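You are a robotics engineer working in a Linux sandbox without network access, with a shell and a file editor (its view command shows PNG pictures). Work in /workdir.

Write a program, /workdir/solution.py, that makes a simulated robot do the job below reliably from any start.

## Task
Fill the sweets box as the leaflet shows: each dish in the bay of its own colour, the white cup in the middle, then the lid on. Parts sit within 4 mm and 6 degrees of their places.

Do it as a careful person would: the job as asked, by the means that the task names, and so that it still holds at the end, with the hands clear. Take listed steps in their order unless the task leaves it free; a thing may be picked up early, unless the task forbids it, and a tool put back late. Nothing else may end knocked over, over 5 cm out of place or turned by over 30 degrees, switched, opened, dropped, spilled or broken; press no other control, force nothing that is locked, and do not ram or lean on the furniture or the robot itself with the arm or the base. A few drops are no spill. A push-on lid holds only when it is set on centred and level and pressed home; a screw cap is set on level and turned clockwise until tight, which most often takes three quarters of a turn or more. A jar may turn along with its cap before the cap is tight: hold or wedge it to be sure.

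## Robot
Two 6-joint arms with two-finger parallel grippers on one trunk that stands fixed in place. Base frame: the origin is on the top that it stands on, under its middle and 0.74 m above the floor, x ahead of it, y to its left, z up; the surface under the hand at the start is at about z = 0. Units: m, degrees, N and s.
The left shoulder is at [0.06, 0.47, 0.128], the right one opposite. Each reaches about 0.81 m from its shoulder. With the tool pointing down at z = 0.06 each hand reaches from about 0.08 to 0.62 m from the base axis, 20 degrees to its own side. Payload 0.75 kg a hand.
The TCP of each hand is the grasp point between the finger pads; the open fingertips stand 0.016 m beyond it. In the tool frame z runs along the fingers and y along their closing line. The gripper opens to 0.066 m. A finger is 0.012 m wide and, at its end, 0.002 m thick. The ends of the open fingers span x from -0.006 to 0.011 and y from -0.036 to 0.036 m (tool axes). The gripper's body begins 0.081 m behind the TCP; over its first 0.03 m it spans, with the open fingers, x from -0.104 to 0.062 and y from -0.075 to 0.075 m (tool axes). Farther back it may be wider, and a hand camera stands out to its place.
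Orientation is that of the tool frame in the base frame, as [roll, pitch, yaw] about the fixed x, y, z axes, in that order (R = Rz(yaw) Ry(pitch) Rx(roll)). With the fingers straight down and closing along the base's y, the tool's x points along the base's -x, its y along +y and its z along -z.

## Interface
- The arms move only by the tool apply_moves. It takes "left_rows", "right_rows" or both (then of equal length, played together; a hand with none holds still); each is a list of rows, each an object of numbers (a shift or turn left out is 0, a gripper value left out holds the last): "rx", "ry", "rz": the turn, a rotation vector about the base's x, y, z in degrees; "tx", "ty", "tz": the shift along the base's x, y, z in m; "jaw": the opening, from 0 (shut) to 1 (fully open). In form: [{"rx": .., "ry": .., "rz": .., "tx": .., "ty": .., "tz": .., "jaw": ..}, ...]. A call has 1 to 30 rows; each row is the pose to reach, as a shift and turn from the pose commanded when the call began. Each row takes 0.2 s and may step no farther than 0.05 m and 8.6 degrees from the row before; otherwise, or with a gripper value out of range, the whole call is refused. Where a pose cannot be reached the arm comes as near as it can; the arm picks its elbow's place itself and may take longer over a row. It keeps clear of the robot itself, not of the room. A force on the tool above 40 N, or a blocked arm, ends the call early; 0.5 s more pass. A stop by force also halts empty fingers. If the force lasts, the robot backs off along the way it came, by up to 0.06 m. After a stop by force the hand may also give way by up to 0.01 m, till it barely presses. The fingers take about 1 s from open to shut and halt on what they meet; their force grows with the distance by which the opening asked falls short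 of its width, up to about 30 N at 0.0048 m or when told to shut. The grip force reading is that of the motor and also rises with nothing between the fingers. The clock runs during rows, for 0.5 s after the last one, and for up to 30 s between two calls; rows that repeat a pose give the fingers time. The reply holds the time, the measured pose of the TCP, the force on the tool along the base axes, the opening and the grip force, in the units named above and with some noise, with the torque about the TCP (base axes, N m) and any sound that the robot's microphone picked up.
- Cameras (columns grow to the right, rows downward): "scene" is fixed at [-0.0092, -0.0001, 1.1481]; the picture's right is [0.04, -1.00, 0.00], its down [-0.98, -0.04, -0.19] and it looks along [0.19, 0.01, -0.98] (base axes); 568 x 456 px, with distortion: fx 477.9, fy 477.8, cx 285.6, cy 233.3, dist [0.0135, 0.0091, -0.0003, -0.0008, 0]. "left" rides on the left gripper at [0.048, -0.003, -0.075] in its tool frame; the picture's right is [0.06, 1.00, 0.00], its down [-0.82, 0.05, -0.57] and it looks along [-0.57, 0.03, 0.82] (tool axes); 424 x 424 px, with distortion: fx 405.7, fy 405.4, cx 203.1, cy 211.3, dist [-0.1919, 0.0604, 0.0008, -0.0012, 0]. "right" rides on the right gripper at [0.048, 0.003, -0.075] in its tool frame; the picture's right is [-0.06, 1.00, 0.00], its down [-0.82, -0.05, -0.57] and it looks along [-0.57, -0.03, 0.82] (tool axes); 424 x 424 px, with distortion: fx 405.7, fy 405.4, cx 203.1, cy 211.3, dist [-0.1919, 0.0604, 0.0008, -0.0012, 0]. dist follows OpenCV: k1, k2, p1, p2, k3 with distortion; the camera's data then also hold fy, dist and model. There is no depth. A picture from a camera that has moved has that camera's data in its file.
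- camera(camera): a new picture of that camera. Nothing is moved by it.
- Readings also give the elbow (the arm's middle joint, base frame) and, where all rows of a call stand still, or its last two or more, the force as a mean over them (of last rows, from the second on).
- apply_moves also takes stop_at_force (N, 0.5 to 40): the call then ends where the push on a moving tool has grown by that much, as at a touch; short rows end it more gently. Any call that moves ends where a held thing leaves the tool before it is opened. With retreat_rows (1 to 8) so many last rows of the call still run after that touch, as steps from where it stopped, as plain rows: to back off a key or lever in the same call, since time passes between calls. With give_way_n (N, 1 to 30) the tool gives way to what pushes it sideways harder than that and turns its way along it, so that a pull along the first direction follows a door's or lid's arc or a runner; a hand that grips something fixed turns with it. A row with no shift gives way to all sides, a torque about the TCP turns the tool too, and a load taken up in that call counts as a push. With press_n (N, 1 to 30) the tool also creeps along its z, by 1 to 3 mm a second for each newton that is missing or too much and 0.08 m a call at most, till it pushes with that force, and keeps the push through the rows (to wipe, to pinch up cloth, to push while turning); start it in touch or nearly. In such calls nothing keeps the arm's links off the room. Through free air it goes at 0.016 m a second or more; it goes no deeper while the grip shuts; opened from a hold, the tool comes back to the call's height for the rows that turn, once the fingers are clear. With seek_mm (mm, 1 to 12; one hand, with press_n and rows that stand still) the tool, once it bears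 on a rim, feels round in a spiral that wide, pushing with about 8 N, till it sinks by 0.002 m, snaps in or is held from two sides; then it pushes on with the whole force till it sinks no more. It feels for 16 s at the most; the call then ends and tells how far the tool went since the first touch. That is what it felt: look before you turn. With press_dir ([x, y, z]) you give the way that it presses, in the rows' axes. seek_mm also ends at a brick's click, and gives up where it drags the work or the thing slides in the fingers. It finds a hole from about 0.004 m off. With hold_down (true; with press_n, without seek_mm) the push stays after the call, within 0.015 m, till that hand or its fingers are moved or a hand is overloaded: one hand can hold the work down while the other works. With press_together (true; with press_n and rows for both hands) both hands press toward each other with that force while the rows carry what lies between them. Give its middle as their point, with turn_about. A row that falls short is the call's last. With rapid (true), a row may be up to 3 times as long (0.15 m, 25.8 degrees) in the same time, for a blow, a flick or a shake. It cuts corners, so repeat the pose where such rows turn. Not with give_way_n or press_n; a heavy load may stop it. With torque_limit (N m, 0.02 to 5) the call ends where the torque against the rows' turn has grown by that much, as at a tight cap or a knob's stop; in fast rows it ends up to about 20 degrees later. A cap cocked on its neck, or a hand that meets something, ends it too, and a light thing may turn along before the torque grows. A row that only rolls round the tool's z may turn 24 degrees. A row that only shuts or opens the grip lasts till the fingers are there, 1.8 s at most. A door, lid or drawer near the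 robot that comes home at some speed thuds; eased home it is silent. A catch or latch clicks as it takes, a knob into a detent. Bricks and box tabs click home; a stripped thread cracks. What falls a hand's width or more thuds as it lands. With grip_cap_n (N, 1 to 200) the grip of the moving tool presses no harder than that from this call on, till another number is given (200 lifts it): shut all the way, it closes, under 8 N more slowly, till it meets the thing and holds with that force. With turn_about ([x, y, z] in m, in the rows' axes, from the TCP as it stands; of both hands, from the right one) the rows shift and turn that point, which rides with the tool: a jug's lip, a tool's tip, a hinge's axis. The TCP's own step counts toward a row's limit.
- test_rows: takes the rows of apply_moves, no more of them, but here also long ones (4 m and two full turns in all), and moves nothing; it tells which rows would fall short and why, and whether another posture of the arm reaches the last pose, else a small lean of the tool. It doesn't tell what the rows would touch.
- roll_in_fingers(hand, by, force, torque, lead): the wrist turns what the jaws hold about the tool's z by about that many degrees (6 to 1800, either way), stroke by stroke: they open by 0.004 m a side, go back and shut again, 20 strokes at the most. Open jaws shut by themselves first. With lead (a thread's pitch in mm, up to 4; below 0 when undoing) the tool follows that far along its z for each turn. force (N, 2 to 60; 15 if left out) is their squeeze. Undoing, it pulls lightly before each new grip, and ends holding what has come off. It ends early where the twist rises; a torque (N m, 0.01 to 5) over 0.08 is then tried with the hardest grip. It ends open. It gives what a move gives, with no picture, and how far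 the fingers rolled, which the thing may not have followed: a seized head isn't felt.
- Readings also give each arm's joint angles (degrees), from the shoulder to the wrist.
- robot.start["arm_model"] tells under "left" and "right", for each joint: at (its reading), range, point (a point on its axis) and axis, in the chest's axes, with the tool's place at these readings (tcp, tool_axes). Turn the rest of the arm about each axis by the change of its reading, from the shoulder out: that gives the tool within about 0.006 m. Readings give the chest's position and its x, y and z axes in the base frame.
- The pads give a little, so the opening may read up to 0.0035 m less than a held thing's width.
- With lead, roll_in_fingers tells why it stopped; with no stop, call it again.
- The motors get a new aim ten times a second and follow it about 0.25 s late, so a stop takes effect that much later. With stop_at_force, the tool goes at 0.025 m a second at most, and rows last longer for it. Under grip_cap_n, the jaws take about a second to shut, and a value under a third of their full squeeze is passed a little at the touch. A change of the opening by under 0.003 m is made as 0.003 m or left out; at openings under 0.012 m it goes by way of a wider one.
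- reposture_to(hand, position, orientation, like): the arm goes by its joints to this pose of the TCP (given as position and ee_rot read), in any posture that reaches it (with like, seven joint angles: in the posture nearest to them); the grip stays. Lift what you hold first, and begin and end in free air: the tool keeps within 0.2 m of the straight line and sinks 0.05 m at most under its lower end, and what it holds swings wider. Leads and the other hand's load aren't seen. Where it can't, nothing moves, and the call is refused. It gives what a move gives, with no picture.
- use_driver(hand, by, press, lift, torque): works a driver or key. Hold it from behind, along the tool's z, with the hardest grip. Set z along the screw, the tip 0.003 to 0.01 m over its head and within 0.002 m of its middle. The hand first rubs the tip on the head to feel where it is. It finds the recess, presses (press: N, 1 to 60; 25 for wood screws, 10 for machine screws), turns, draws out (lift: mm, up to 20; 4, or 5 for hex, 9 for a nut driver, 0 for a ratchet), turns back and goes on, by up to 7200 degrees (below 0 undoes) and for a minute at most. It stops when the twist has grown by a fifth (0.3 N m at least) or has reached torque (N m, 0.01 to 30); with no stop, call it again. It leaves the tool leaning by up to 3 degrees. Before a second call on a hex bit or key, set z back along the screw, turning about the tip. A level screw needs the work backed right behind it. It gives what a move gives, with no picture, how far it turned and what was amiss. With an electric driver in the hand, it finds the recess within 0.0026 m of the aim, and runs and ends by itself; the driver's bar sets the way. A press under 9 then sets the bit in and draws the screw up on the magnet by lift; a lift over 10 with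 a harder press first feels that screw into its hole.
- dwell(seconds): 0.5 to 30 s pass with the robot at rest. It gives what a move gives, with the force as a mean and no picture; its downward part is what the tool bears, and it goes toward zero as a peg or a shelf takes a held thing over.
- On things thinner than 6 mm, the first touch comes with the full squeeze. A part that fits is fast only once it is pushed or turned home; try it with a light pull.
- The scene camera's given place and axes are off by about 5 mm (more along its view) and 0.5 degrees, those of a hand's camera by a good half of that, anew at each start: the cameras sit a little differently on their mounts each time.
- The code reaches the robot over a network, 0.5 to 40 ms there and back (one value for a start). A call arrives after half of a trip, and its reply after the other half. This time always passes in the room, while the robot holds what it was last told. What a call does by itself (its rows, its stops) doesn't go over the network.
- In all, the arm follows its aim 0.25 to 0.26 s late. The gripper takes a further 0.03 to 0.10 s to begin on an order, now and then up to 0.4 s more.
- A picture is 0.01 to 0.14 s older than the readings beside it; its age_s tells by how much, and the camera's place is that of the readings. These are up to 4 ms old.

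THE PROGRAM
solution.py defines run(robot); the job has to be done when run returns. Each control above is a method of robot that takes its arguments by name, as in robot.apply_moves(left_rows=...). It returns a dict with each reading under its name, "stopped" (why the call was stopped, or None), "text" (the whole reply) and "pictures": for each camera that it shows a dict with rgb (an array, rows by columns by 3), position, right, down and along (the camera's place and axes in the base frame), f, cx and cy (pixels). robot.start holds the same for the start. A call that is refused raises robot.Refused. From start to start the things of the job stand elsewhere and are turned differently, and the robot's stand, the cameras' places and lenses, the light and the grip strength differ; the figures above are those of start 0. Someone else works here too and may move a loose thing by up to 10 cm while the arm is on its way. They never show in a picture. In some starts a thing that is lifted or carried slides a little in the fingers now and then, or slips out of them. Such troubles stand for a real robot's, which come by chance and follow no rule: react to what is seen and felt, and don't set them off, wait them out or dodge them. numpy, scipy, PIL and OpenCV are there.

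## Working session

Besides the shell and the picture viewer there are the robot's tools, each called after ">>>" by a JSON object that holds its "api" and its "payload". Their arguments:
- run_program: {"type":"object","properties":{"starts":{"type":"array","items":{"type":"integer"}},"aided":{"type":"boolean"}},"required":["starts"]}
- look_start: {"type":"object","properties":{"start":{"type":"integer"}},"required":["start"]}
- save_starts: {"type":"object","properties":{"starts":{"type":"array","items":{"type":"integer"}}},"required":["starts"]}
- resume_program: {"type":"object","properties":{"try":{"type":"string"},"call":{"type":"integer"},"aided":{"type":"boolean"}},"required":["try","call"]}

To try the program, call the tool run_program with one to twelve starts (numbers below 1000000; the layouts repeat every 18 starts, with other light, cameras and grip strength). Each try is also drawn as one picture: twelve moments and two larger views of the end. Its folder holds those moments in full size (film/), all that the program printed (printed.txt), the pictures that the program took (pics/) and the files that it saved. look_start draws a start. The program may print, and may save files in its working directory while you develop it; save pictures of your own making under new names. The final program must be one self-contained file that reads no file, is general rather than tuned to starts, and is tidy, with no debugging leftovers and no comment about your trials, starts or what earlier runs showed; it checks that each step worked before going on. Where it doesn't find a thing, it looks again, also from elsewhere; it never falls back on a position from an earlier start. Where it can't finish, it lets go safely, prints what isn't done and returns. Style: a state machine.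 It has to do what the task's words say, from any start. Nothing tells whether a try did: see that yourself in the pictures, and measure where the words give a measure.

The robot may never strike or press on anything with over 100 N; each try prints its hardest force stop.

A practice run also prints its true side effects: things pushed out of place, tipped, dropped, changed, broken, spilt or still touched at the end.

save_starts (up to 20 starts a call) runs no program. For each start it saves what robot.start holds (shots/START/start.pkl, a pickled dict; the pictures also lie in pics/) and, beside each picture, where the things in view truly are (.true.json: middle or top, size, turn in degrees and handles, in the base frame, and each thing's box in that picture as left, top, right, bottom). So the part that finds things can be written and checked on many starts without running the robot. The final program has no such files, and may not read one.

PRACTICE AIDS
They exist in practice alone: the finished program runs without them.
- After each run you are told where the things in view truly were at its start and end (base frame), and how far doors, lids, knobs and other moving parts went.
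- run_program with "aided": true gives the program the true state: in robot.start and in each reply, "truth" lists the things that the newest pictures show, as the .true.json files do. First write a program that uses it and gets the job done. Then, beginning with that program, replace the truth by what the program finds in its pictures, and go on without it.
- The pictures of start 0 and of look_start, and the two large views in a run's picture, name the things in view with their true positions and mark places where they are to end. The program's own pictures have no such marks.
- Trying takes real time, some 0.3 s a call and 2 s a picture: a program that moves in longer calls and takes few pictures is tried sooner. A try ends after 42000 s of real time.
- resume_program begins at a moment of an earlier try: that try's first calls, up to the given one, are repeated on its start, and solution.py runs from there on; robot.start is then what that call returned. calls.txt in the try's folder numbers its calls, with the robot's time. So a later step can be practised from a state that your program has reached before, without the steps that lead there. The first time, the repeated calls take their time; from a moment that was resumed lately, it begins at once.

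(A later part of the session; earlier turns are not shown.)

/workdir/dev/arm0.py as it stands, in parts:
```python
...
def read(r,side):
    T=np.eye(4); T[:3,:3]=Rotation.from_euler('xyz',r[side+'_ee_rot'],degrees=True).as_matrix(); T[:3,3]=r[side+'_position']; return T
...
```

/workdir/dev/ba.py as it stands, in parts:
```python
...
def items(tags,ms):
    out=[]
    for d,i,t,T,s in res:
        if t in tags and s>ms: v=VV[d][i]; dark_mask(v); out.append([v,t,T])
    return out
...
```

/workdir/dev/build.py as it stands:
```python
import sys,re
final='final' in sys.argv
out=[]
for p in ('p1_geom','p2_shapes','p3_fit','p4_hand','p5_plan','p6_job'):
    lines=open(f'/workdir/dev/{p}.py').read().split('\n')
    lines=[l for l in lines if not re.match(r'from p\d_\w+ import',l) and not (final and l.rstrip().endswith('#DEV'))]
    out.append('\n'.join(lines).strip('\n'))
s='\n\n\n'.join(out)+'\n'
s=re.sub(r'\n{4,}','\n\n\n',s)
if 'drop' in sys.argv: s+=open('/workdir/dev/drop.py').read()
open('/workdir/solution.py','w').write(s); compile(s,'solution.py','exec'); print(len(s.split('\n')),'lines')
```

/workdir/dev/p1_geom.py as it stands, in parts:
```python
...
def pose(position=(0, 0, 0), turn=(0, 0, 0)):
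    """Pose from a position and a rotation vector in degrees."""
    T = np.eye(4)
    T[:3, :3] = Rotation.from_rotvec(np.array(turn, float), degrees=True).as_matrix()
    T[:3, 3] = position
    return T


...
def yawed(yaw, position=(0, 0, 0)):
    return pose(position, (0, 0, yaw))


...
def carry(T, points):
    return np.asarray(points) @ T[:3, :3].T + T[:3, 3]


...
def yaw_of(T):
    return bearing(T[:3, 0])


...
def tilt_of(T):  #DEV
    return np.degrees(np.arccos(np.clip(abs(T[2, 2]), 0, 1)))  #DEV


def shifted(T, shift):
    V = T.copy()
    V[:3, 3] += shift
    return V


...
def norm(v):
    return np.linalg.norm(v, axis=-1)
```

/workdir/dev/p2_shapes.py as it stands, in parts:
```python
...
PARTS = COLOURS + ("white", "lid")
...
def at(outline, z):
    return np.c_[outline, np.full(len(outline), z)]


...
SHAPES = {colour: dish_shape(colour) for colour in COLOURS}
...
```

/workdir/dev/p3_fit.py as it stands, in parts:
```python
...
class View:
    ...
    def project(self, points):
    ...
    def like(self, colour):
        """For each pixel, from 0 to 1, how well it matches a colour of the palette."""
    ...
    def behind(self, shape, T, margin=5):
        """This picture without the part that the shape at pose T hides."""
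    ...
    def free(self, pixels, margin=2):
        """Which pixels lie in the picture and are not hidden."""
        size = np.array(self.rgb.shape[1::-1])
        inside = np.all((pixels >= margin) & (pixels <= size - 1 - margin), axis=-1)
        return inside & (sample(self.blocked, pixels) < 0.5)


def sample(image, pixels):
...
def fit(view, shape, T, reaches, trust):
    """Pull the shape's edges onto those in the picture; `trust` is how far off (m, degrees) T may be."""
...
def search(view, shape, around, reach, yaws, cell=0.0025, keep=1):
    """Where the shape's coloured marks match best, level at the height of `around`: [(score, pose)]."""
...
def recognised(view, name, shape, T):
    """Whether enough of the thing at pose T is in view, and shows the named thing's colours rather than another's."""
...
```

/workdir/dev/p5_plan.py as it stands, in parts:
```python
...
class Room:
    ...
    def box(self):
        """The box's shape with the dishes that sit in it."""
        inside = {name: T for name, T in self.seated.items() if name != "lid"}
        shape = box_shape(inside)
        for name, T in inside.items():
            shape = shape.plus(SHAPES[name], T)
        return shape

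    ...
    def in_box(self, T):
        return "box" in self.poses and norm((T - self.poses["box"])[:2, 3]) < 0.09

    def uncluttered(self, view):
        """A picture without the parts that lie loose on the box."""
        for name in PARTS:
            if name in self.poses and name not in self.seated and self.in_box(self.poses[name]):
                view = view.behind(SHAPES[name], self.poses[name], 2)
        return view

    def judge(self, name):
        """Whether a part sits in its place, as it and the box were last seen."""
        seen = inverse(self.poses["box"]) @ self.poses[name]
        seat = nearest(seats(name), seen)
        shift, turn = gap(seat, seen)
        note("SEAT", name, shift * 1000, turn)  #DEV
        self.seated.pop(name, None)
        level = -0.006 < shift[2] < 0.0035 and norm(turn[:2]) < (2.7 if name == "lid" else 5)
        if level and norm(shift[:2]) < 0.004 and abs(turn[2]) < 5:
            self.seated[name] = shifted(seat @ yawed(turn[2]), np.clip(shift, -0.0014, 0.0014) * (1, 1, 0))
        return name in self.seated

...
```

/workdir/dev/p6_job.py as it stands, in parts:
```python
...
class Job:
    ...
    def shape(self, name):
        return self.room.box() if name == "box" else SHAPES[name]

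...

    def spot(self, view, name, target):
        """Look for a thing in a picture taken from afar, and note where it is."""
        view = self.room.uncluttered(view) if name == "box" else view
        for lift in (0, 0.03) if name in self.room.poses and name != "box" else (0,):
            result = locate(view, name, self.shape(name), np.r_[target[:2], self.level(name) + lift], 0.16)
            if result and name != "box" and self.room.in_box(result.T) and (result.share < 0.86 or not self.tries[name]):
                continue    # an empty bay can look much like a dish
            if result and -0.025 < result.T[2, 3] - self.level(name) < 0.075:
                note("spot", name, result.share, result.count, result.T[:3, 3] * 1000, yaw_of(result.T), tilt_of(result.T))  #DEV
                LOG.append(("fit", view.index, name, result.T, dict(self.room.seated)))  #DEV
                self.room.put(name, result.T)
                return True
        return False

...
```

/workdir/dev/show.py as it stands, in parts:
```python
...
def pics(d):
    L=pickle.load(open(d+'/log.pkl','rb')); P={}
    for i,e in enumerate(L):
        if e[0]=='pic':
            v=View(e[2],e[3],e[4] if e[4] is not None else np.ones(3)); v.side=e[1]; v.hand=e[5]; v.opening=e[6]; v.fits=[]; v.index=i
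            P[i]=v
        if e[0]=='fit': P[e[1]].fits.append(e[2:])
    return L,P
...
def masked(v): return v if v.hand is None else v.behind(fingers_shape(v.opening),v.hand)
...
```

```bash
cd /workdir/dev; python - <<'E'
import re
s=open('p5_plan.py').read()
old=s[s.index('    def uncluttered(self, view):'):s.index('    def judge(self, name):')]
s=s.replace(old,'')
open('p5_plan.py','w').write(s)
s=open('p6_job.py').read()
s=s.replace('self.room.uncluttered(view)','self.uncluttered(view)')
s=s.replace('''    def spot(self, view, name, target):
''','''    def uncluttered(self, view):
        """A picture without the parts that lie loose on the box."""
        room, lifted = self.room, None if self.hold is None else self.name
        for name, T in room.poses.items():
            if name in PARTS and name != lifted and name not in room.seated and room.in_box(T):
                view = view.behind(SHAPES[name], T, 2)
        return view

    def spot(self, view, name, target):
''')
open('p6_job.py','w').write(s)
E
grep -n uncluttered p*.py; python build.py drop
```

```text
p6_job.py:135:    def uncluttered(self, view):
p6_job.py:145:        view = self.uncluttered(view) if name == "box" else view
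p6_job.py:209:        view, T = self.uncluttered(view), self.room.poses["box"]
p6_job.py:337:        view = self.uncluttered(view)
1600 lines
```

>>> {"api": "run_program", "payload": {"starts": [11,2,16,17], "aided": true}}

```text
start 11: the program ran to its end; ended at 953 s after 633 calls; force stops 0; side effects: none; picture: runs/024_start11/film.png
truly, at the start (base frame, m): lacquer sweets box middle [0.357, -0.066, 0.01], turned -95.0 degrees; candied coconut dish middle [0.33, 0.166, 0.025], turned -99.0 degrees; candied ginger dish middle [0.214, 0.306, 0.025], turned -122.0 degrees; candied kumquat dish middle [0.436, 0.169, 0.025], turned -148.0 degrees; candied lotus seed dish middle [0.323, 0.358, 0.025], turned -94.0 degrees; candied tamarind dish middle [0.513, 0.271, 0.025], turned 92.0 degrees; candied winter melon dish middle [0.198, -0.01, 0.015], turned 89.0 degrees; melon seed cup middle [0.185, -0.231, 0.022], turned 31.0 degrees; sweets box lid middle [0.423, -0.333, 0.05], turned -91.0 degrees; sweet dish board middle [0.35, 0.225, 0.005], turned -99.0 degrees; sweets lid board middle [0.373, -0.332, 0.005], turned -91.0 degrees; sweets box leaflet middle [0.658, -0.089, 0.133], turned -91.0 degrees
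truly, at the end (base frame, m): lacquer sweets box middle [0.357, -0.066, 0.01], turned -95.0 degrees; candied coconut dish middle [0.414, -0.07, 0.021], turned -95.0 degrees; candied ginger dish middle [0.39, -0.019, 0.021], turned -35.0 degrees; candied kumquat dish middle [0.333, -0.015, 0.021], turned 25.0 degrees; candied lotus seed dish middle [0.301, -0.06, 0.021], turned 85.0 degrees; candied tamarind dish middle [0.324, -0.112, 0.021], turned 144.0 degrees; candied winter melon dish middle [0.38, -0.117, 0.021], turned -155.0 degrees; melon seed cup middle [0.357, -0.065, 0.028], turned 26.0 degrees; sweets box lid middle [0.358, -0.065, 0.046], turned -95.0 degrees; sweets lid board middle [0.373, -0.332, 0.005], turned -91.0 degrees; sweet dish board middle [0.35, 0.225, 0.005], turned -99.0 degrees
Interrupted in step 'deliver': practice drop
Interrupted in step 'deliver': practice drop
Interrupted in step 'deliver': practice drop
Interrupted in step 'grip': stopped in row 6 (left hand): the held thing left the tool; the commanded pose is now the measured one
Interrupted in step 'deliver': stopped in row 12 (left hand): the held thing left the tool; the commanded pose is now the measured one
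Interrupted in step 'deliver': practice drop
Interrupted in step 'deliver': practice drop
Interrupted in step 'deliver': practice drop
The box is filled and its lid is on.
tries [3, 2, 2, 1, 4, 1, 2, 3] t 953.4

start 2: the program ran to its end; ended at 944 s after 485 calls; force stops 0; side effects: none; picture: runs/024_start2/film.png
truly, at the start (base frame, m): lacquer sweets box middle [0.358, -0.061, 0.01], turned -94.0 degrees; candied coconut dish middle [0.257, 0.12, 0.025], turned -80.0 degrees; candied ginger dish middle [0.215, 0.318, 0.023], turned 20.0 degrees; candied kumquat dish middle [0.445, 0.299, 0.025], turned 76.0 degrees; candied lotus seed dish middle [0.36, 0.336, 0.025], turned -94.0 degrees; candied tamarind dish middle [0.546, 0.206, 0.022], turned -178.0 degrees; candied winter melon dish middle [0.169, 0.116, 0.015], turned -85.0 degrees; sweets box lid middle [0.39, -0.29, 0.05], turned 1.0 degrees; sweet dish board middle [0.376, 0.206, 0.005], turned -90.0 degrees; sweets box leaflet middle [0.659, -0.084, 0.133], turned -91.0 degrees; sweets lid board middle [0.364, -0.336, 0.005], turned -86.0 degrees
truly, at the end (base frame, m): lacquer sweets box middle [0.361, -0.063, 0.01], turned -94.0 degrees; candied coconut dish middle [0.416, -0.067, 0.021], turned -95.0 degrees; candied ginger dish middle [0.393, -0.017, 0.021], turned -33.0 degrees; candied kumquat dish middle [0.336, -0.013, 0.021], turned 25.0 degrees; candied lotus seed dish middle [0.305, -0.06, 0.021], turned 86.0 degrees; candied tamarind dish middle [0.329, -0.109, 0.021], turned 146.0 degrees; candied winter melon dish middle [0.349, -0.066, 0.049], turned -120.0 degrees; melon seed cup middle [0.189, -0.36, 0.026], turned -93.0 degrees; sweets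 box lid middle [0.39, -0.29, 0.05], turned 1.0 degrees; sweets lid board middle [0.364, -0.336, 0.005], turned -86.0 degrees; sweet dish board middle [0.376, 0.206, 0.005], turned -90.0 degrees
Interrupted in step 'deliver': practice drop
Interrupted in step 'deliver': practice drop
Not in place: the pink dish, the white cup, the lid
tries [1, 1, 1, 1, 2, 3, 0, 0] t 943.9

start 16: the program ran to its end; ended at 697 s after 465 calls; force stops 0; side effects: none; picture: runs/024_start16/film.png
truly, at the start (base frame, m): lacquer sweets box middle [0.351, -0.068, 0.01], turned -91.0 degrees; candied coconut dish middle [0.182, 0.249, 0.015], turned -69.0 degrees; candied ginger dish middle [0.253, 0.358, 0.02], turned 24.0 degrees; candied kumquat dish middle [0.455, 0.272, 0.025], turned -49.0 degrees; candied lotus seed dish middle [0.171, 0.034, 0.015], turned -81.0 degrees; candied tamarind dish middle [0.382, 0.364, 0.015], turned -177.0 degrees; candied winter melon dish middle [0.352, 0.121, 0.025], turned -23.0 degrees; melon seed cup middle [0.22, -0.262, 0.032], turned -91.0 degrees; sweets box lid middle [0.39, -0.408, 0.05], turned -8.0 degrees; sweet dish board middle [0.375, 0.2, 0.005], turned -90.0 degrees; sweets lid board middle [0.361, -0.329, 0.005], turned -91.0 degrees; sweets box leaflet middle [0.648, -0.053, 0.133], turned -92.0 degrees
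truly, at the end (base frame, m): lacquer sweets box middle [0.351, -0.067, 0.01], turned -91.0 degrees; candied coconut dish middle [0.408, -0.067, 0.021], turned -91.0 degrees; candied ginger dish middle [0.38, -0.02, 0.021], turned -30.0 degrees; candied kumquat dish middle [0.324, -0.019, 0.021], turned 30.0 degrees; candied lotus seed dish middle [0.296, -0.066, 0.021], turned 90.0 degrees; candied tamarind dish middle [0.323, -0.115, 0.021], turned 150.0 degrees; candied winter melon dish middle [0.378, -0.117, 0.021], turned -150.0 degrees; melon seed cup middle [0.351, -0.067, 0.028], turned -91.0 degrees; sweets box lid middle [0.352, -0.067, 0.046], turned -31.0 degrees; sweets lid board middle [0.361, -0.329, 0.005], turned -91.0 degrees; sweet dish board middle [0.375, 0.2, 0.005], turned -90.0 degrees
Interrupted in step 'deliver': practice drop
Interrupted in step 'deliver': practice drop
Interrupted in step 'deliver': practice drop
The box is filled and its lid is on.
tries [2, 1, 1, 1, 1, 2, 1, 3] t 696.9

start 17: the program ran to its end; ended at 703 s after 456 calls; force stops 0; side effects: none; picture: runs/024_start17/film.png
truly, at the start (base frame, m): lacquer sweets box middle [0.337, -0.056, 0.01], turned -90.0 degrees; candied coconut dish middle [0.469, 0.215, 0.025], turned -77.0 degrees; candied ginger dish middle [0.227, 0.344, 0.023], turned -46.0 degrees; candied kumquat dish middle [0.479, 0.106, 0.025], turned 96.0 degrees; candied lotus seed dish middle [0.35, 0.305, 0.025], turned 106.0 degrees; candied tamarind dish middle [0.521, 0.333, 0.025], turned 21.0 degrees; candied winter melon dish middle [0.169, 0.144, 0.015], turned -146.0 degrees; melon seed cup middle [0.493, -0.13, 0.022], turned -118.0 degrees; sweets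 box lid middle [0.412, -0.392, 0.05], turned -100.0 degrees; sweet dish board middle [0.375, 0.2, 0.005], turned -90.0 degrees; sweets box leaflet middle [0.651, -0.039, 0.133], turned -90.0 degrees; sweets lid board middle [0.355, -0.373, 0.005], turned -100.0 degrees
truly, at the end (base frame, m): lacquer sweets box middle [0.356, -0.045, 0.01], turned -88.0 degrees; candied coconut dish middle [0.411, -0.044, 0.021], turned -88.0 degrees; candied ginger dish middle [0.384, 0.004, 0.021], turned -28.0 degrees; candied kumquat dish middle [0.326, 0.002, 0.021], turned 32.0 degrees; candied lotus seed dish middle [0.3, -0.048, 0.021], turned 92.0 degrees; candied tamarind dish middle [0.331, -0.096, 0.021], turned 152.0 degrees; candied winter melon dish middle [0.387, -0.093, 0.021], turned -148.0 degrees; melon seed cup middle [0.357, -0.046, 0.028], turned -148.0 degrees; sweets box lid middle [0.357, -0.045, 0.046], turned -88.0 degrees; sweets lid board middle [0.355, -0.373, 0.005], turned -100.0 degrees; sweet dish board middle [0.375, 0.2, 0.005], turned -90.0 degrees
Interrupted in step 'deliver': practice drop
Interrupted in step 'deliver': practice drop
Interrupted in step 'deliver': practice drop
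The box is filled and its lid is on.
tries [2, 1, 1, 1, 2, 1, 1, 3] t 702.5
```

```bash
cd /workdir/dev; python summ.py 024 | cut -c1-1100; grep -n "TILTED\|DROP" ../runs/024_start2/notes.txt; grep "STATE\|plan\|spot\|SEAT" ../runs/024_start2/notes.txt | tail -40 | cut -c1-160
```

```text
024_start2 tries [1, 1, 1, 1, 2, 3, 0, 0] t 943.9 | seat xy 32.9 z -0.3..12.3 (0.6) tilt 0.9 yaw 3.3 | 662:STOP[practice drop] 663:recover:yellow 668:find:yellow 678:LOST:yellow 680:LOST:yellow 869:LOST:pink 871:find:pink 885:relay:pink 955:find:pink 1026:STOP[practice drop] 1027:recover:pink 1032:find:pink 1038:LOST:pink 1040:LOST:pink 1047:LOST:pink 1049:LOST:pink 1058:LOST:pink 1060:LOST:pink
024_start11 tries [3, 2, 2, 1, 4, 1, 2, 3] t 953.4 | seat xy 48.0 z -1.3..23.0 (0.3) tilt 27.6 yaw 9.8 | 97:relay:red 175:find:red 257:STOP[practice drop] 258:recover:red 263:find:red 459:STOP[practice drop] 460:recover:blue 465:find:blue 660:STOP[practice drop] 661:recover:green 666:find:green 977:STOP[stopped in row 6 (left hand): the held thing left the t] 978:recover:yellow 983:find:yellow 1103:STOP[stopped in row 12 (left hand): the held thing left the ] 1104:recover:yellow 1109:find:yellow 1153:relay:yellow 1245:find:yellow 1599:STOP[practice drop] 1600:recover:white 1605:find:white 1619:weak:box:0.77032256 1631:weak:box:0.77305824 1646:weak:box:0.76236045 1653:weak:box:0.74491394 1660:weak:box:0.7390625 1827:weak:box:0.78975034 1834:weak:box:0.7809648 1915:STOP[practice drop] 1916:recover:lid 1919:find:lid 1925:LOST:lid 1927:LOST:lid 1932:weak:box:0.7987288 1934:LOST:lid 1936:LOST:lid 1945:LOST:lid 1958:LOST:lid 1997:STOP[practice drop] 1998:recover:lid 2001:find:lid 2007:LOST:lid 2009:LOST:lid 2014:weak:box:0.7794088 2016:LOST:lid 2041:LOST:lid
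024_start16 tries [2, 1, 1, 1, 1, 2, 1, 3] t 696.9 | seat xy 73.8 z -0.5..20.6 (0.7) tilt 15.6 yaw 20.1 | 145:STOP[practice drop] 146:recover:red 149:find:red 855:relay:pink 927:find:pink 1327:STOP[practice drop] 1328:recover:lid 1331:find:lid 1335:weak:box:0.7418655 1337:LOST:lid 1339:LOST:lid 1344:weak:box:0.6674956 1346:LOST:lid 1348:LOST:lid 1355:weak:box:0.7963595 1357:LOST:lid 1359:LOST:lid 1369:LOST:lid 1382:LOST:lid 1425:STOP[practice drop] 1426:recover:lid 1429:find:lid 1433:weak:box:0.6665787 1443:weak:box:0.6817404 1445:LOST:lid 1455:weak:box:0.72900337 1468:weak:box:0.73085785 1470:LOST:lid 1517:weak:box:0.7309065 1525:weak:box:0.6863208 1533:weak:box:0.6885645 1541:weak:box:0.6852877 1549:weak:box:0.73109645 1568:weak:box:0.75892854
024_start17 tries [2, 1, 1, 1, 2, 1, 1, 3] t 702.5 | seat xy 78.2 z -0.4..19.0 (0.4) tilt 13.9 yaw 11.4 | 131:LOST:red 133:find:red 722:STOP[practice drop] 723:recover:yellow 728:find:yellow 1315:STOP[practice drop] 1316:recover:lid 1319:find:lid 1325:LOST:lid 1327:LOST:lid 1334:LOST:lid 1336:LOST:lid 1345:LOST:lid 1347:LOST:lid 1398:STOP[practice drop] 1399:recover:lid 1402:find:lid 1408:LOST:lid 1410:LOST:lid 1417:LOST:lid 1419:LOST:lid 1428:LOST:lid 1430:LOST:lid 1440:LOST:lid 1453:LOST:lid 1492:weak:box:0.7316294 1500:weak:box:0.7012475 1508:weak:box:0.72929937 1516:weak:box:0.7739938 1524:weak:box:0.77690476 1532:weak:box:0.76311874
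231:661 DROP 19 23
363:1024 TILTED candied winter melon dish 39 [0.349, -0.066, 0.049]
364:1025 DROP 12 17
705 STATE review yellow right 334.60
710 spot box 0.9179856 638 [361.3, -68.9, 0.3] -2.34 0.25
718 SEAT red [-0.9, 0.2, -0.0] [-0.1, 0.3, -0.5]
725 SEAT blue [0.4, -0.3, 0.2] [-0.2, 0.3, 1.0]
732 SEAT green [-0.2, -0.7, -0.2] [-0.1, -0.0, -0.3]
739 SEAT purple [-0.5, -1.4, 0.8] [-0.0, -0.1, 0.1]
740 STATE choose yellow right 339.50
741 plan yellow right 0.00 [0.0, 0.0, 0.0] seat
742 STATE approach yellow right 339.50
752 SEAT yellow [26.7, 19.2, 11.1] [-0.3, 0.6, 3.3]
769 STATE grip yellow right 349.10
777 STATE deliver yellow right 352.20
787 STATE lower yellow right 354.60
820 STATE set_down yellow right 361.70
831 STATE inspect yellow right 367.60
842 SEAT yellow [-1.0, -0.0, 0.3] [-0.2, 0.2, 0.5]
843 STATE choose yellow right 369.90
844 plan pink right 1.00 [0.0, -16.0, 0.0] seat
845 STATE preview pink right 369.90
855 STATE approach pink right 376.00
871 STATE find pink right 385.40
882 spot pink 1.0 150 [162.8, 183.5, 30.8] 6.90 1.17
884 STATE choose pink left 403.40
885 plan pink left 3.0 [0.0, 0.0, 0.0] [100.0, -80.0, 30.0]
886 STATE approach pink left 403.40
907 STATE grip pink left 410.70
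915 STATE deliver pink left 413.80
925 STATE lower pink left 420.20
932 STATE set_down pink left 422.70
955 STATE find pink left 431.90
966 spot pink 0.9937107 158 [106.5, -83.5, 28.3] -29.05 1.77
968 STATE choose pink right 449.50
969 plan pink right 0.00 [0.0, 0.0, 0.0] seat
970 STATE preview pink right 449.50
978 STATE approach pink right 455.70
1013 STATE grip pink right 469.10
1021 STATE deliver pink right 472.30
1027 STATE recover pink right 478.60
1032 STATE find pink right 481.90
1369 STATE finish pink left 937.40
```

View /workdir/runs/024_start2/film.png

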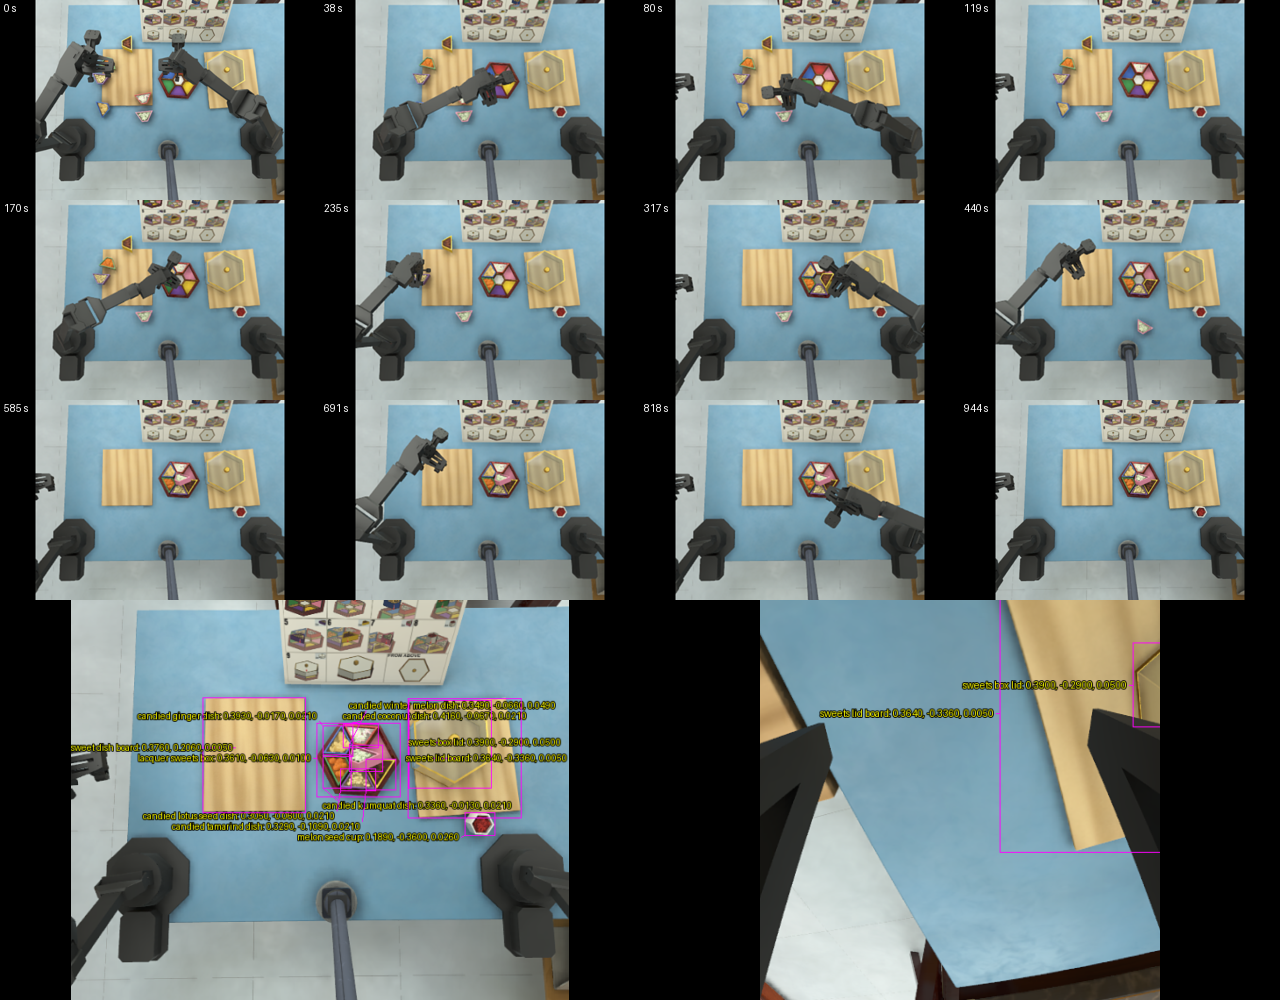

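```bash
cd /workdir/dev; awk '$1>=1027 && $1<=1130' ../runs/024_start2/notes.txt | cut -c1-130; python show.py 024_start2 1032-1095 1.0 plain; cat t51.py; cat t12.py
```

```text
1027 STATE recover pink right 478.60
1032 STATE find pink right 481.90
1036 track box 0.8910378 645 moved [-2.0, 3.5, -1.0] [-0.1, -0.4, 0.9]
1038 track pink LOST
1040 track pink LOST
1045 track box 0.90286416 639 moved [-0.5, -4.2, 0.5] [0.0, -0.2, 0.7]
1047 track pink LOST
1049 track pink LOST
1056 track box 0.9448325 758 moved [6.3, 3.2, -0.3] [0.1, 0.1, 0.1]
1058 track pink LOST
1060 track pink LOST
1062 lead pink 0 1.00 0 [365.5, -110.7, 36.0]
1066 lead pink 1 1.00 1 [365.5, -110.7, 36.0]
1073 lead pink 2 0.65 0 [342.0, -66.0, 36.0]
1077 lead pink 3 0.54 0 [417.0, -78.0, 36.0]
1081 lead pink 4 0.65 1 [342.0, -66.0, 36.0]
1085 lead pink 5 1.00 2 [365.5, -110.7, 36.0]
1091 lead pink 6 0.54 1 [417.0, -78.0, 36.0]
1095 lead pink 7 0.29 0 [500.0, -84.0, 30.0]
1099 lead pink 8 0.29 0 [320.0, -252.0, 30.0]
1103 lead pink 9 0.29 0 [500.0, -252.0, 30.0]
1107 lead pink 10 0.29 0 [320.0, 84.0, 30.0]
1113 lead pink 11 0.29 0 [140.0, -84.0, 30.0]
1119 lead pink 12 0.29 0 [500.0, 84.0, 30.0]
1125 lead pink 13 0.29 0 [140.0, -252.0, 30.0]
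from show import *
ims=[]
for st in (13,15):
    L,P=pics(f'/workdir/runs/023_start{st}')
    d=max(i for i,e in enumerate(L) if e[0]=='note' and e[1].startswith('DROP'))
    ids=[i for i in P if i>d and P[i].side!='scene'][:4]
    ims+=[label(draw(P[i],[],1),f'{st}:{i}') for i in ids]
    del L,P
sheet(ims,'/tmp/a.png',4)
from data import *
import time
ims=[]
for st in (1,2,3,4):
    V=load(f'../runs/005_start{st}'); out=[]
    for v in V[9:]:
        dark_mask(v); Tt=true_pose(v.truth[v.tag]); t0=time.time()
        f=locate(v,v.tag,SHAPES[v.tag],np.r_[Tt[:2,3],{'box':0,'lid':0.058,'white':0.046}.get(v.tag,0.034)],0.15)
        out.append(f"{v.tag[:3]} {f.share:.2f}/{time.time()-t0:.1f}s"+(str(np.degrees(f.T[:2,2]).round()) if v.tag=='lid' else '') if f else v.tag+' NONE')
        for n in PARTS+('box',):
            if n==v.tag: continue
            f=locate(v,n,SHAPES[n],np.r_[Tt[:2,3],{'box':0,'lid':0.058,'white':0.046}.get(n,0.034)],0.15)
            if f and n in v.truth and norm((f.T-true_pose(v.truth[n]))[:2,3])>0.03: out.append(f'FALSE {n} {f.share:.2f}')
    print(st,' '.join(out))
```

View /tmp/a.png

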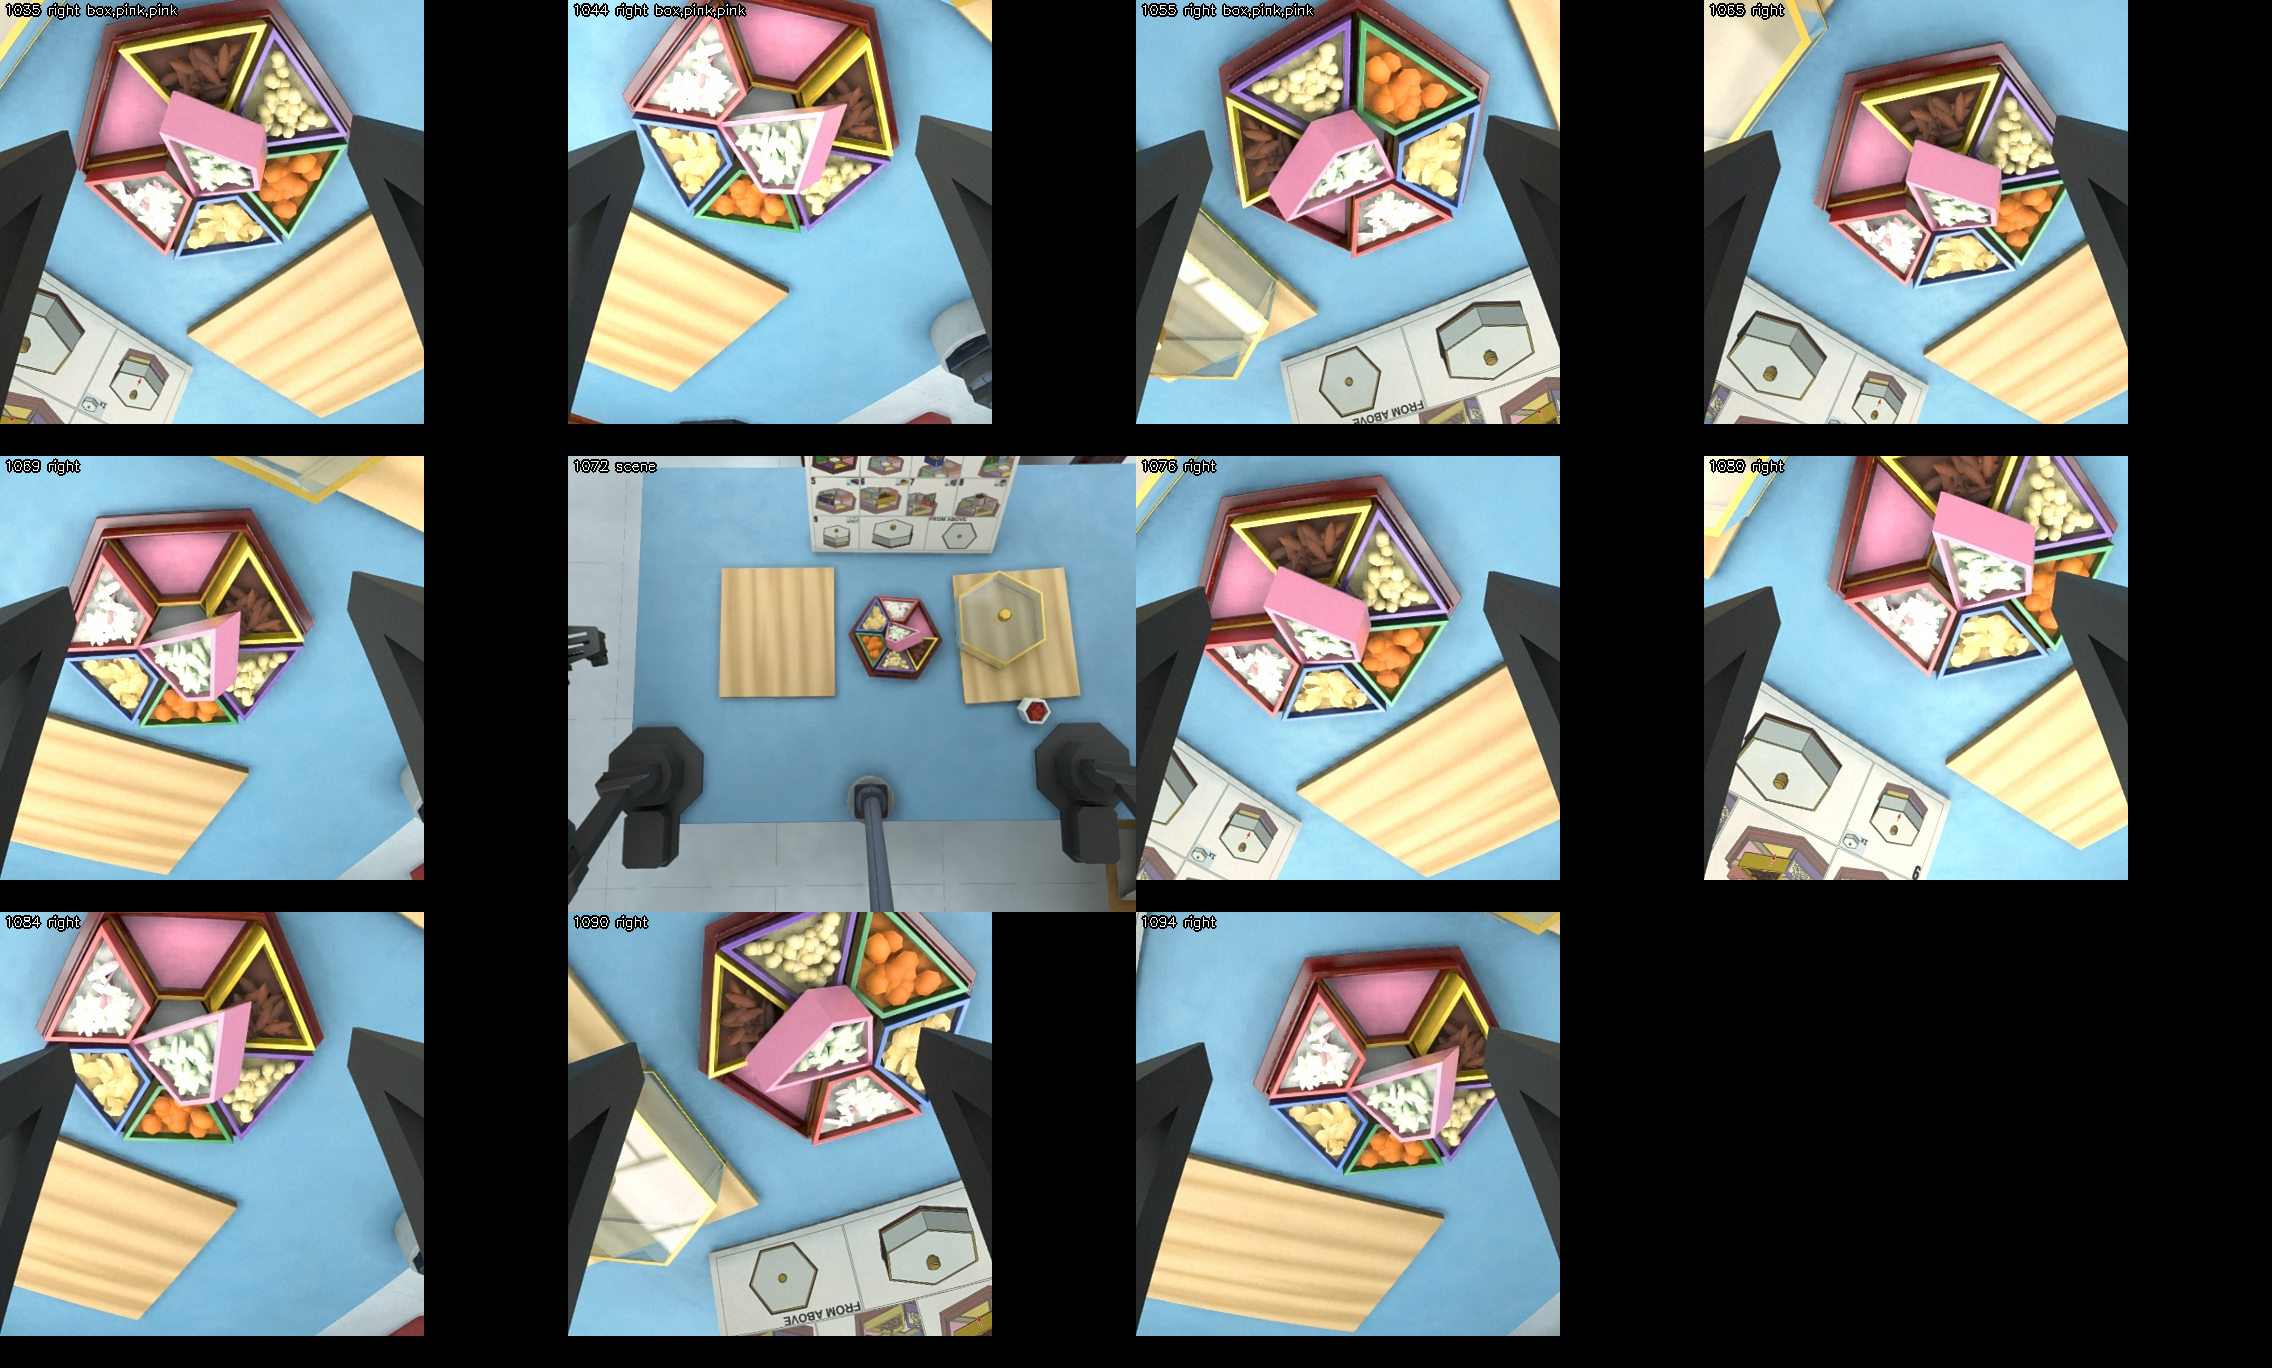

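```bash
cd /workdir/dev; cat > t53.py <<'E'
from show import *
import time
L,P=pics('/workdir/runs/024_start2')
ids=[i for i in P if 1032<i<1095 and P[i].side!='scene']
def tilted_search(view, shape, around, reach, turns, cell=0.0025, keep=1):
    extent = max(norm(points).max() for _, points in shape.marks)*1.3 + 2 * cell
    half = int(np.ceil(extent / cell))
    xs, ys = (around[k] + np.arange(-n - half, n + half + 1) * cell for k, n in enumerate(np.ceil(np.broadcast_to(reach, 2) / cell)))
    plane = np.stack(np.meshgrid(xs, ys, indexing="ij"), -1)
    ray=around-view.T[:3,3]; ray=ray/ray[2]
    layers=[]
    for colour, points in shape.marks:
        pixels = view.project(np.dstack([plane, np.full(plane.shape[:2], around[2] + points[:, 2].mean())]))
        layer = np.where(view.free(pixels), sample(view.like(colour), pixels), 0.15)
        layers.append(cv2.GaussianBlur(np.float32(layer), (0, 0), 0.0015 / cell))
    out=[]
    for R in turns:
        score=0
        for layer, (_, points) in zip(layers, shape.marks):
            kernel = np.zeros((2 * half + 1,) * 2, np.float32)
            p=carry(R,points); p=p-np.outer(p[:,2]-points[:,2].mean(),ray)
            np.add.at(kernel, tuple(np.clip(np.rint(p[:, :2].T / cell).astype(int) + half,0,2*half)), 1 / len(points))
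            score = score + np.log(np.maximum(cv2.matchTemplate(layer, kernel, cv2.TM_CCORR), 0.02))
        i,j=np.unravel_index(score.argmax(),score.shape)
        out.append((float(np.exp(score[i,j]/len(layers))),shifted(R,(xs[i+half],ys[j+half],around[2]))))
    return sorted(out,key=lambda o:-o[0])[:keep]
turns=[pose(turn=carry(yawed(d),(a,0,0)))@yawed(y) for a in (20,40) for d in range(0,360,45) for y in range(0,360,10)]
sh=SHAPES['pink']
for i in ids:
    v=masked(P[i]); t0=time.time()
    around=np.array([0.365,-0.09,0.06])
    lv=search(v,sh,around,0.16,range(0,360,10),keep=2)
    c=tilted_search(v,sh,around,0.08,turns,keep=12); t1=time.time()
    res=[]
    for s,T in c:
        rough=fit(v,sh,T,(14,8),(0.04,(2.5,2.5,25.))); r=fit(v,sh,rough.T,(8,5,3,2),(0.04,15.))
        res.append((r.merit,s,r))
    m,s,r=max(res,key=lambda x:x[0])
    print(i,'level',[(round(s,2),round(yaw_of(T)),(T[:2,3]*1000).round()) for s,T in lv],'| tilted %.2f'%c[0][0],'n good',sum(x[2].share>0.8 for x in res),'best %.2f %d'%(r.share,r.count),(r.T[:3,3]*1000).round(),round(yaw_of(r.T)),round(tilt_of(r.T)),recognised(v,'pink',sh,r.T),'%.1fs %.1fs'%(t1-t0,time.time()-t1))
E
python t53.py
```

```text
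1035 level [(0.42, -20, array([348., -80.])), (0.3, -140, array([382., -88.]))] | tilted 0.58 n good 2 best 0.96 127 [357. -69.  61.] -40 39 True 0.2s 0.4s
1044 level [(0.48, -40, array([352., -80.])), (0.25, -140, array([ 375., -108.]))] | tilted 0.54 n good 0 best 0.72 117 [350. -72.  51.] -44 41 True 0.2s 0.3s
1055 level [(0.47, -160, array([372., -72.])), (0.24, 110, array([348., -98.]))] | tilted 0.60 n good 0 best 0.65 98 [358. -65.  67.] -42 41 True 0.2s 0.4s
1065 level [(0.38, -20, array([348., -78.])), (0.28, -150, array([380., -92.]))] | tilted 0.55 n good 2 best 0.99 117 [355. -68.  61.] -40 39 True 0.2s 0.4s
1069 level [(0.57, 70, array([348., -80.])), (0.28, -130, array([380., -95.]))] | tilted 0.72 n good 0 best 0.52 52 [359. -73.  48.] -148 37 True 0.2s 0.4s
1076 level [(0.36, -10, array([348., -80.])), (0.26, -150, array([382., -88.]))] | tilted 0.52 n good 1 best 0.98 123 [356. -68.  61.] -40 39 True 0.2s 0.3s
1080 level [(0.42, -170, array([358., -80.])), (0.26, 50, array([302., -88.]))] | tilted 0.52 n good 0 best 0.64 96 [355. -73.  64.] -42 43 True 0.1s 0.4s
1084 level [(0.6, -170, array([355., -78.])), (0.29, -160, array([390., -88.]))] | tilted 0.70 n good 1 best 0.97 156 [356. -71.  61.] -39 38 True 0.1s 0.4s
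1090 level [(0.49, 0, array([348., -75.])), (0.33, 120, array([382., -82.]))] | tilted 0.67 n good 0 best 0.78 118 [358. -69.  63.] -40 39 True 0.1s 0.3s
1094 level [(0.73, 70, array([352., -82.])), (0.28, -160, array([395., -92.]))] | tilted 0.75 n good 0 best 0.79 104 [344. -69.  40.] -43 47 True 0.1s 0.3s
```

```bash
cd /workdir/dev; grep -H TILTED ../runs/02[234]_*/notes.txt | cut -c9-140; cat > t54.py <<'E'
from show import *
import time
L,P=pics('/workdir/runs/024_start2')
ids=[i for i in P if 1032<i<1095 and P[i].side!='scene']
sh=SHAPES['pink']
for i in ids:
    v=masked(P[i]); t0=time.time()
    out=[]
    for z in (0.036,0.066):
      s,T0=search(v,sh,np.array([0.365,-0.09,z]),0.16,range(0,360,10))[0]
      for reaches,trust in (((14,8),(0.04,(2.5,2.5,25.))),((20,14,8),(0.04,(5,5,25.)))):
        res=[]
        for y in range(0,360,30):
          for d in range(0,360,60):
            T=T0@pose(turn=carry(yawed(d),(35,0,0)))@yawed(y)
            rough=fit(v,sh,T,reaches,trust); res.append(fit(v,sh,rough.T,(8,5,3,2),(0.04,15.)))
        r=max(res,key=lambda r:r.merit)
        out.append('%d %.2f %d/%d'%(sum(x.share>0.85 for x in res),r.share,yaw_of(r.T),tilt_of(r.T)))
    print(i,' | '.join(out),'%.1fs'%(time.time()-t0))
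E
python t54.py
```

```text
022_start0/notes.txt:863 TILTED candied lotus seed dish 20 [0.259, -0.039, 0.029]
022_start0/notes.txt:1615 TILTED melon seed cup 100 [0.332, -0.163, 0.029]
022_start2/notes.txt:134 TILTED candied coconut dish 29 [0.336, 0.053, 0.025]
022_start2/notes.txt:1053 TILTED candied tamarind dish 176 [0.382, -0.121, 0.034]
022_start3/notes.txt:1338 TILTED melon seed cup 87 [0.353, -0.056, 0.045]
022_start4/notes.txt:146 TILTED candied coconut dish 167 [0.203, 0.087, 0.021]
022_start5/notes.txt:140 TILTED candied coconut dish 21 [0.34, -0.048, 0.029]
022_start6/notes.txt:150 TILTED candied coconut dish 19 [0.35, -0.027, 0.029]
022_start7/notes.txt:156 TILTED candied coconut dish 20 [0.392, -0.064, 0.029]
022_start7/notes.txt:419 TILTED candied ginger dish 27 [0.36, 0.058, 0.024]
023_start13/notes.txt:680 TILTED candied tamarind dish 77 [0.331, 0.033, 0.036]
023_start15/notes.txt:598 TILTED candied lotus seed dish 29 [0.17, 0.063, 0.025]
023_start15/notes.txt:824 TILTED candied tamarind dish 90 [0.253, -0.056, 0.043]
024_start11/notes.txt:457 TILTED candied ginger dish 32 [0.385, 0.044, 0.025]
024_start11/notes.txt:1597 TILTED melon seed cup 27 [0.357, -0.065, 0.036]
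024_start2/notes.txt:1024 TILTED candied winter melon dish 39 [0.349, -0.066, 0.049]
1035 0 0.36 -27/39 | 1 0.96 -39/38 | 0 0.39 -172/35 | 0 0.42 96/35 9.0s
1044 0 0.71 -40/37 | 0 0.75 -40/40 | 0 0.63 81/30 | 0 0.69 -47/37 8.2s
1055 1 0.99 -39/38 | 3 0.99 -39/38 | 0 0.40 -156/33 | 0 0.43 84/37 8.4s
1065 0 0.46 91/44 | 2 0.99 -40/38 | 0 0.46 -109/36 | 0 0.45 135/40 8.4s
1069 2 0.98 -39/38 | 3 0.98 -39/38 | 0 0.55 59/34 | 1 0.98 -39/38 8.3s
1076 0 0.44 -122/35 | 0 0.43 -7/51 | 0 0.40 94/34 | 0 0.48 -153/35 8.6s
1080 1 0.97 -39/38 | 2 0.97 -39/38 | 0 0.43 -19/29 | 1 0.97 -39/38 8.7s
1084 1 0.96 -39/38 | 3 0.97 -39/38 | 0 0.52 64/38 | 1 0.94 -39/38 8.5s
1090 1 0.99 -39/38 | 3 0.99 -39/38 | 0 0.40 -106/40 | 0 0.47 -109/31 9.9s
1094 2 0.97 -39/38 | 2 0.97 -38/38 | 1 0.97 -38/38 | 2 0.97 -38/38 8.9s
```

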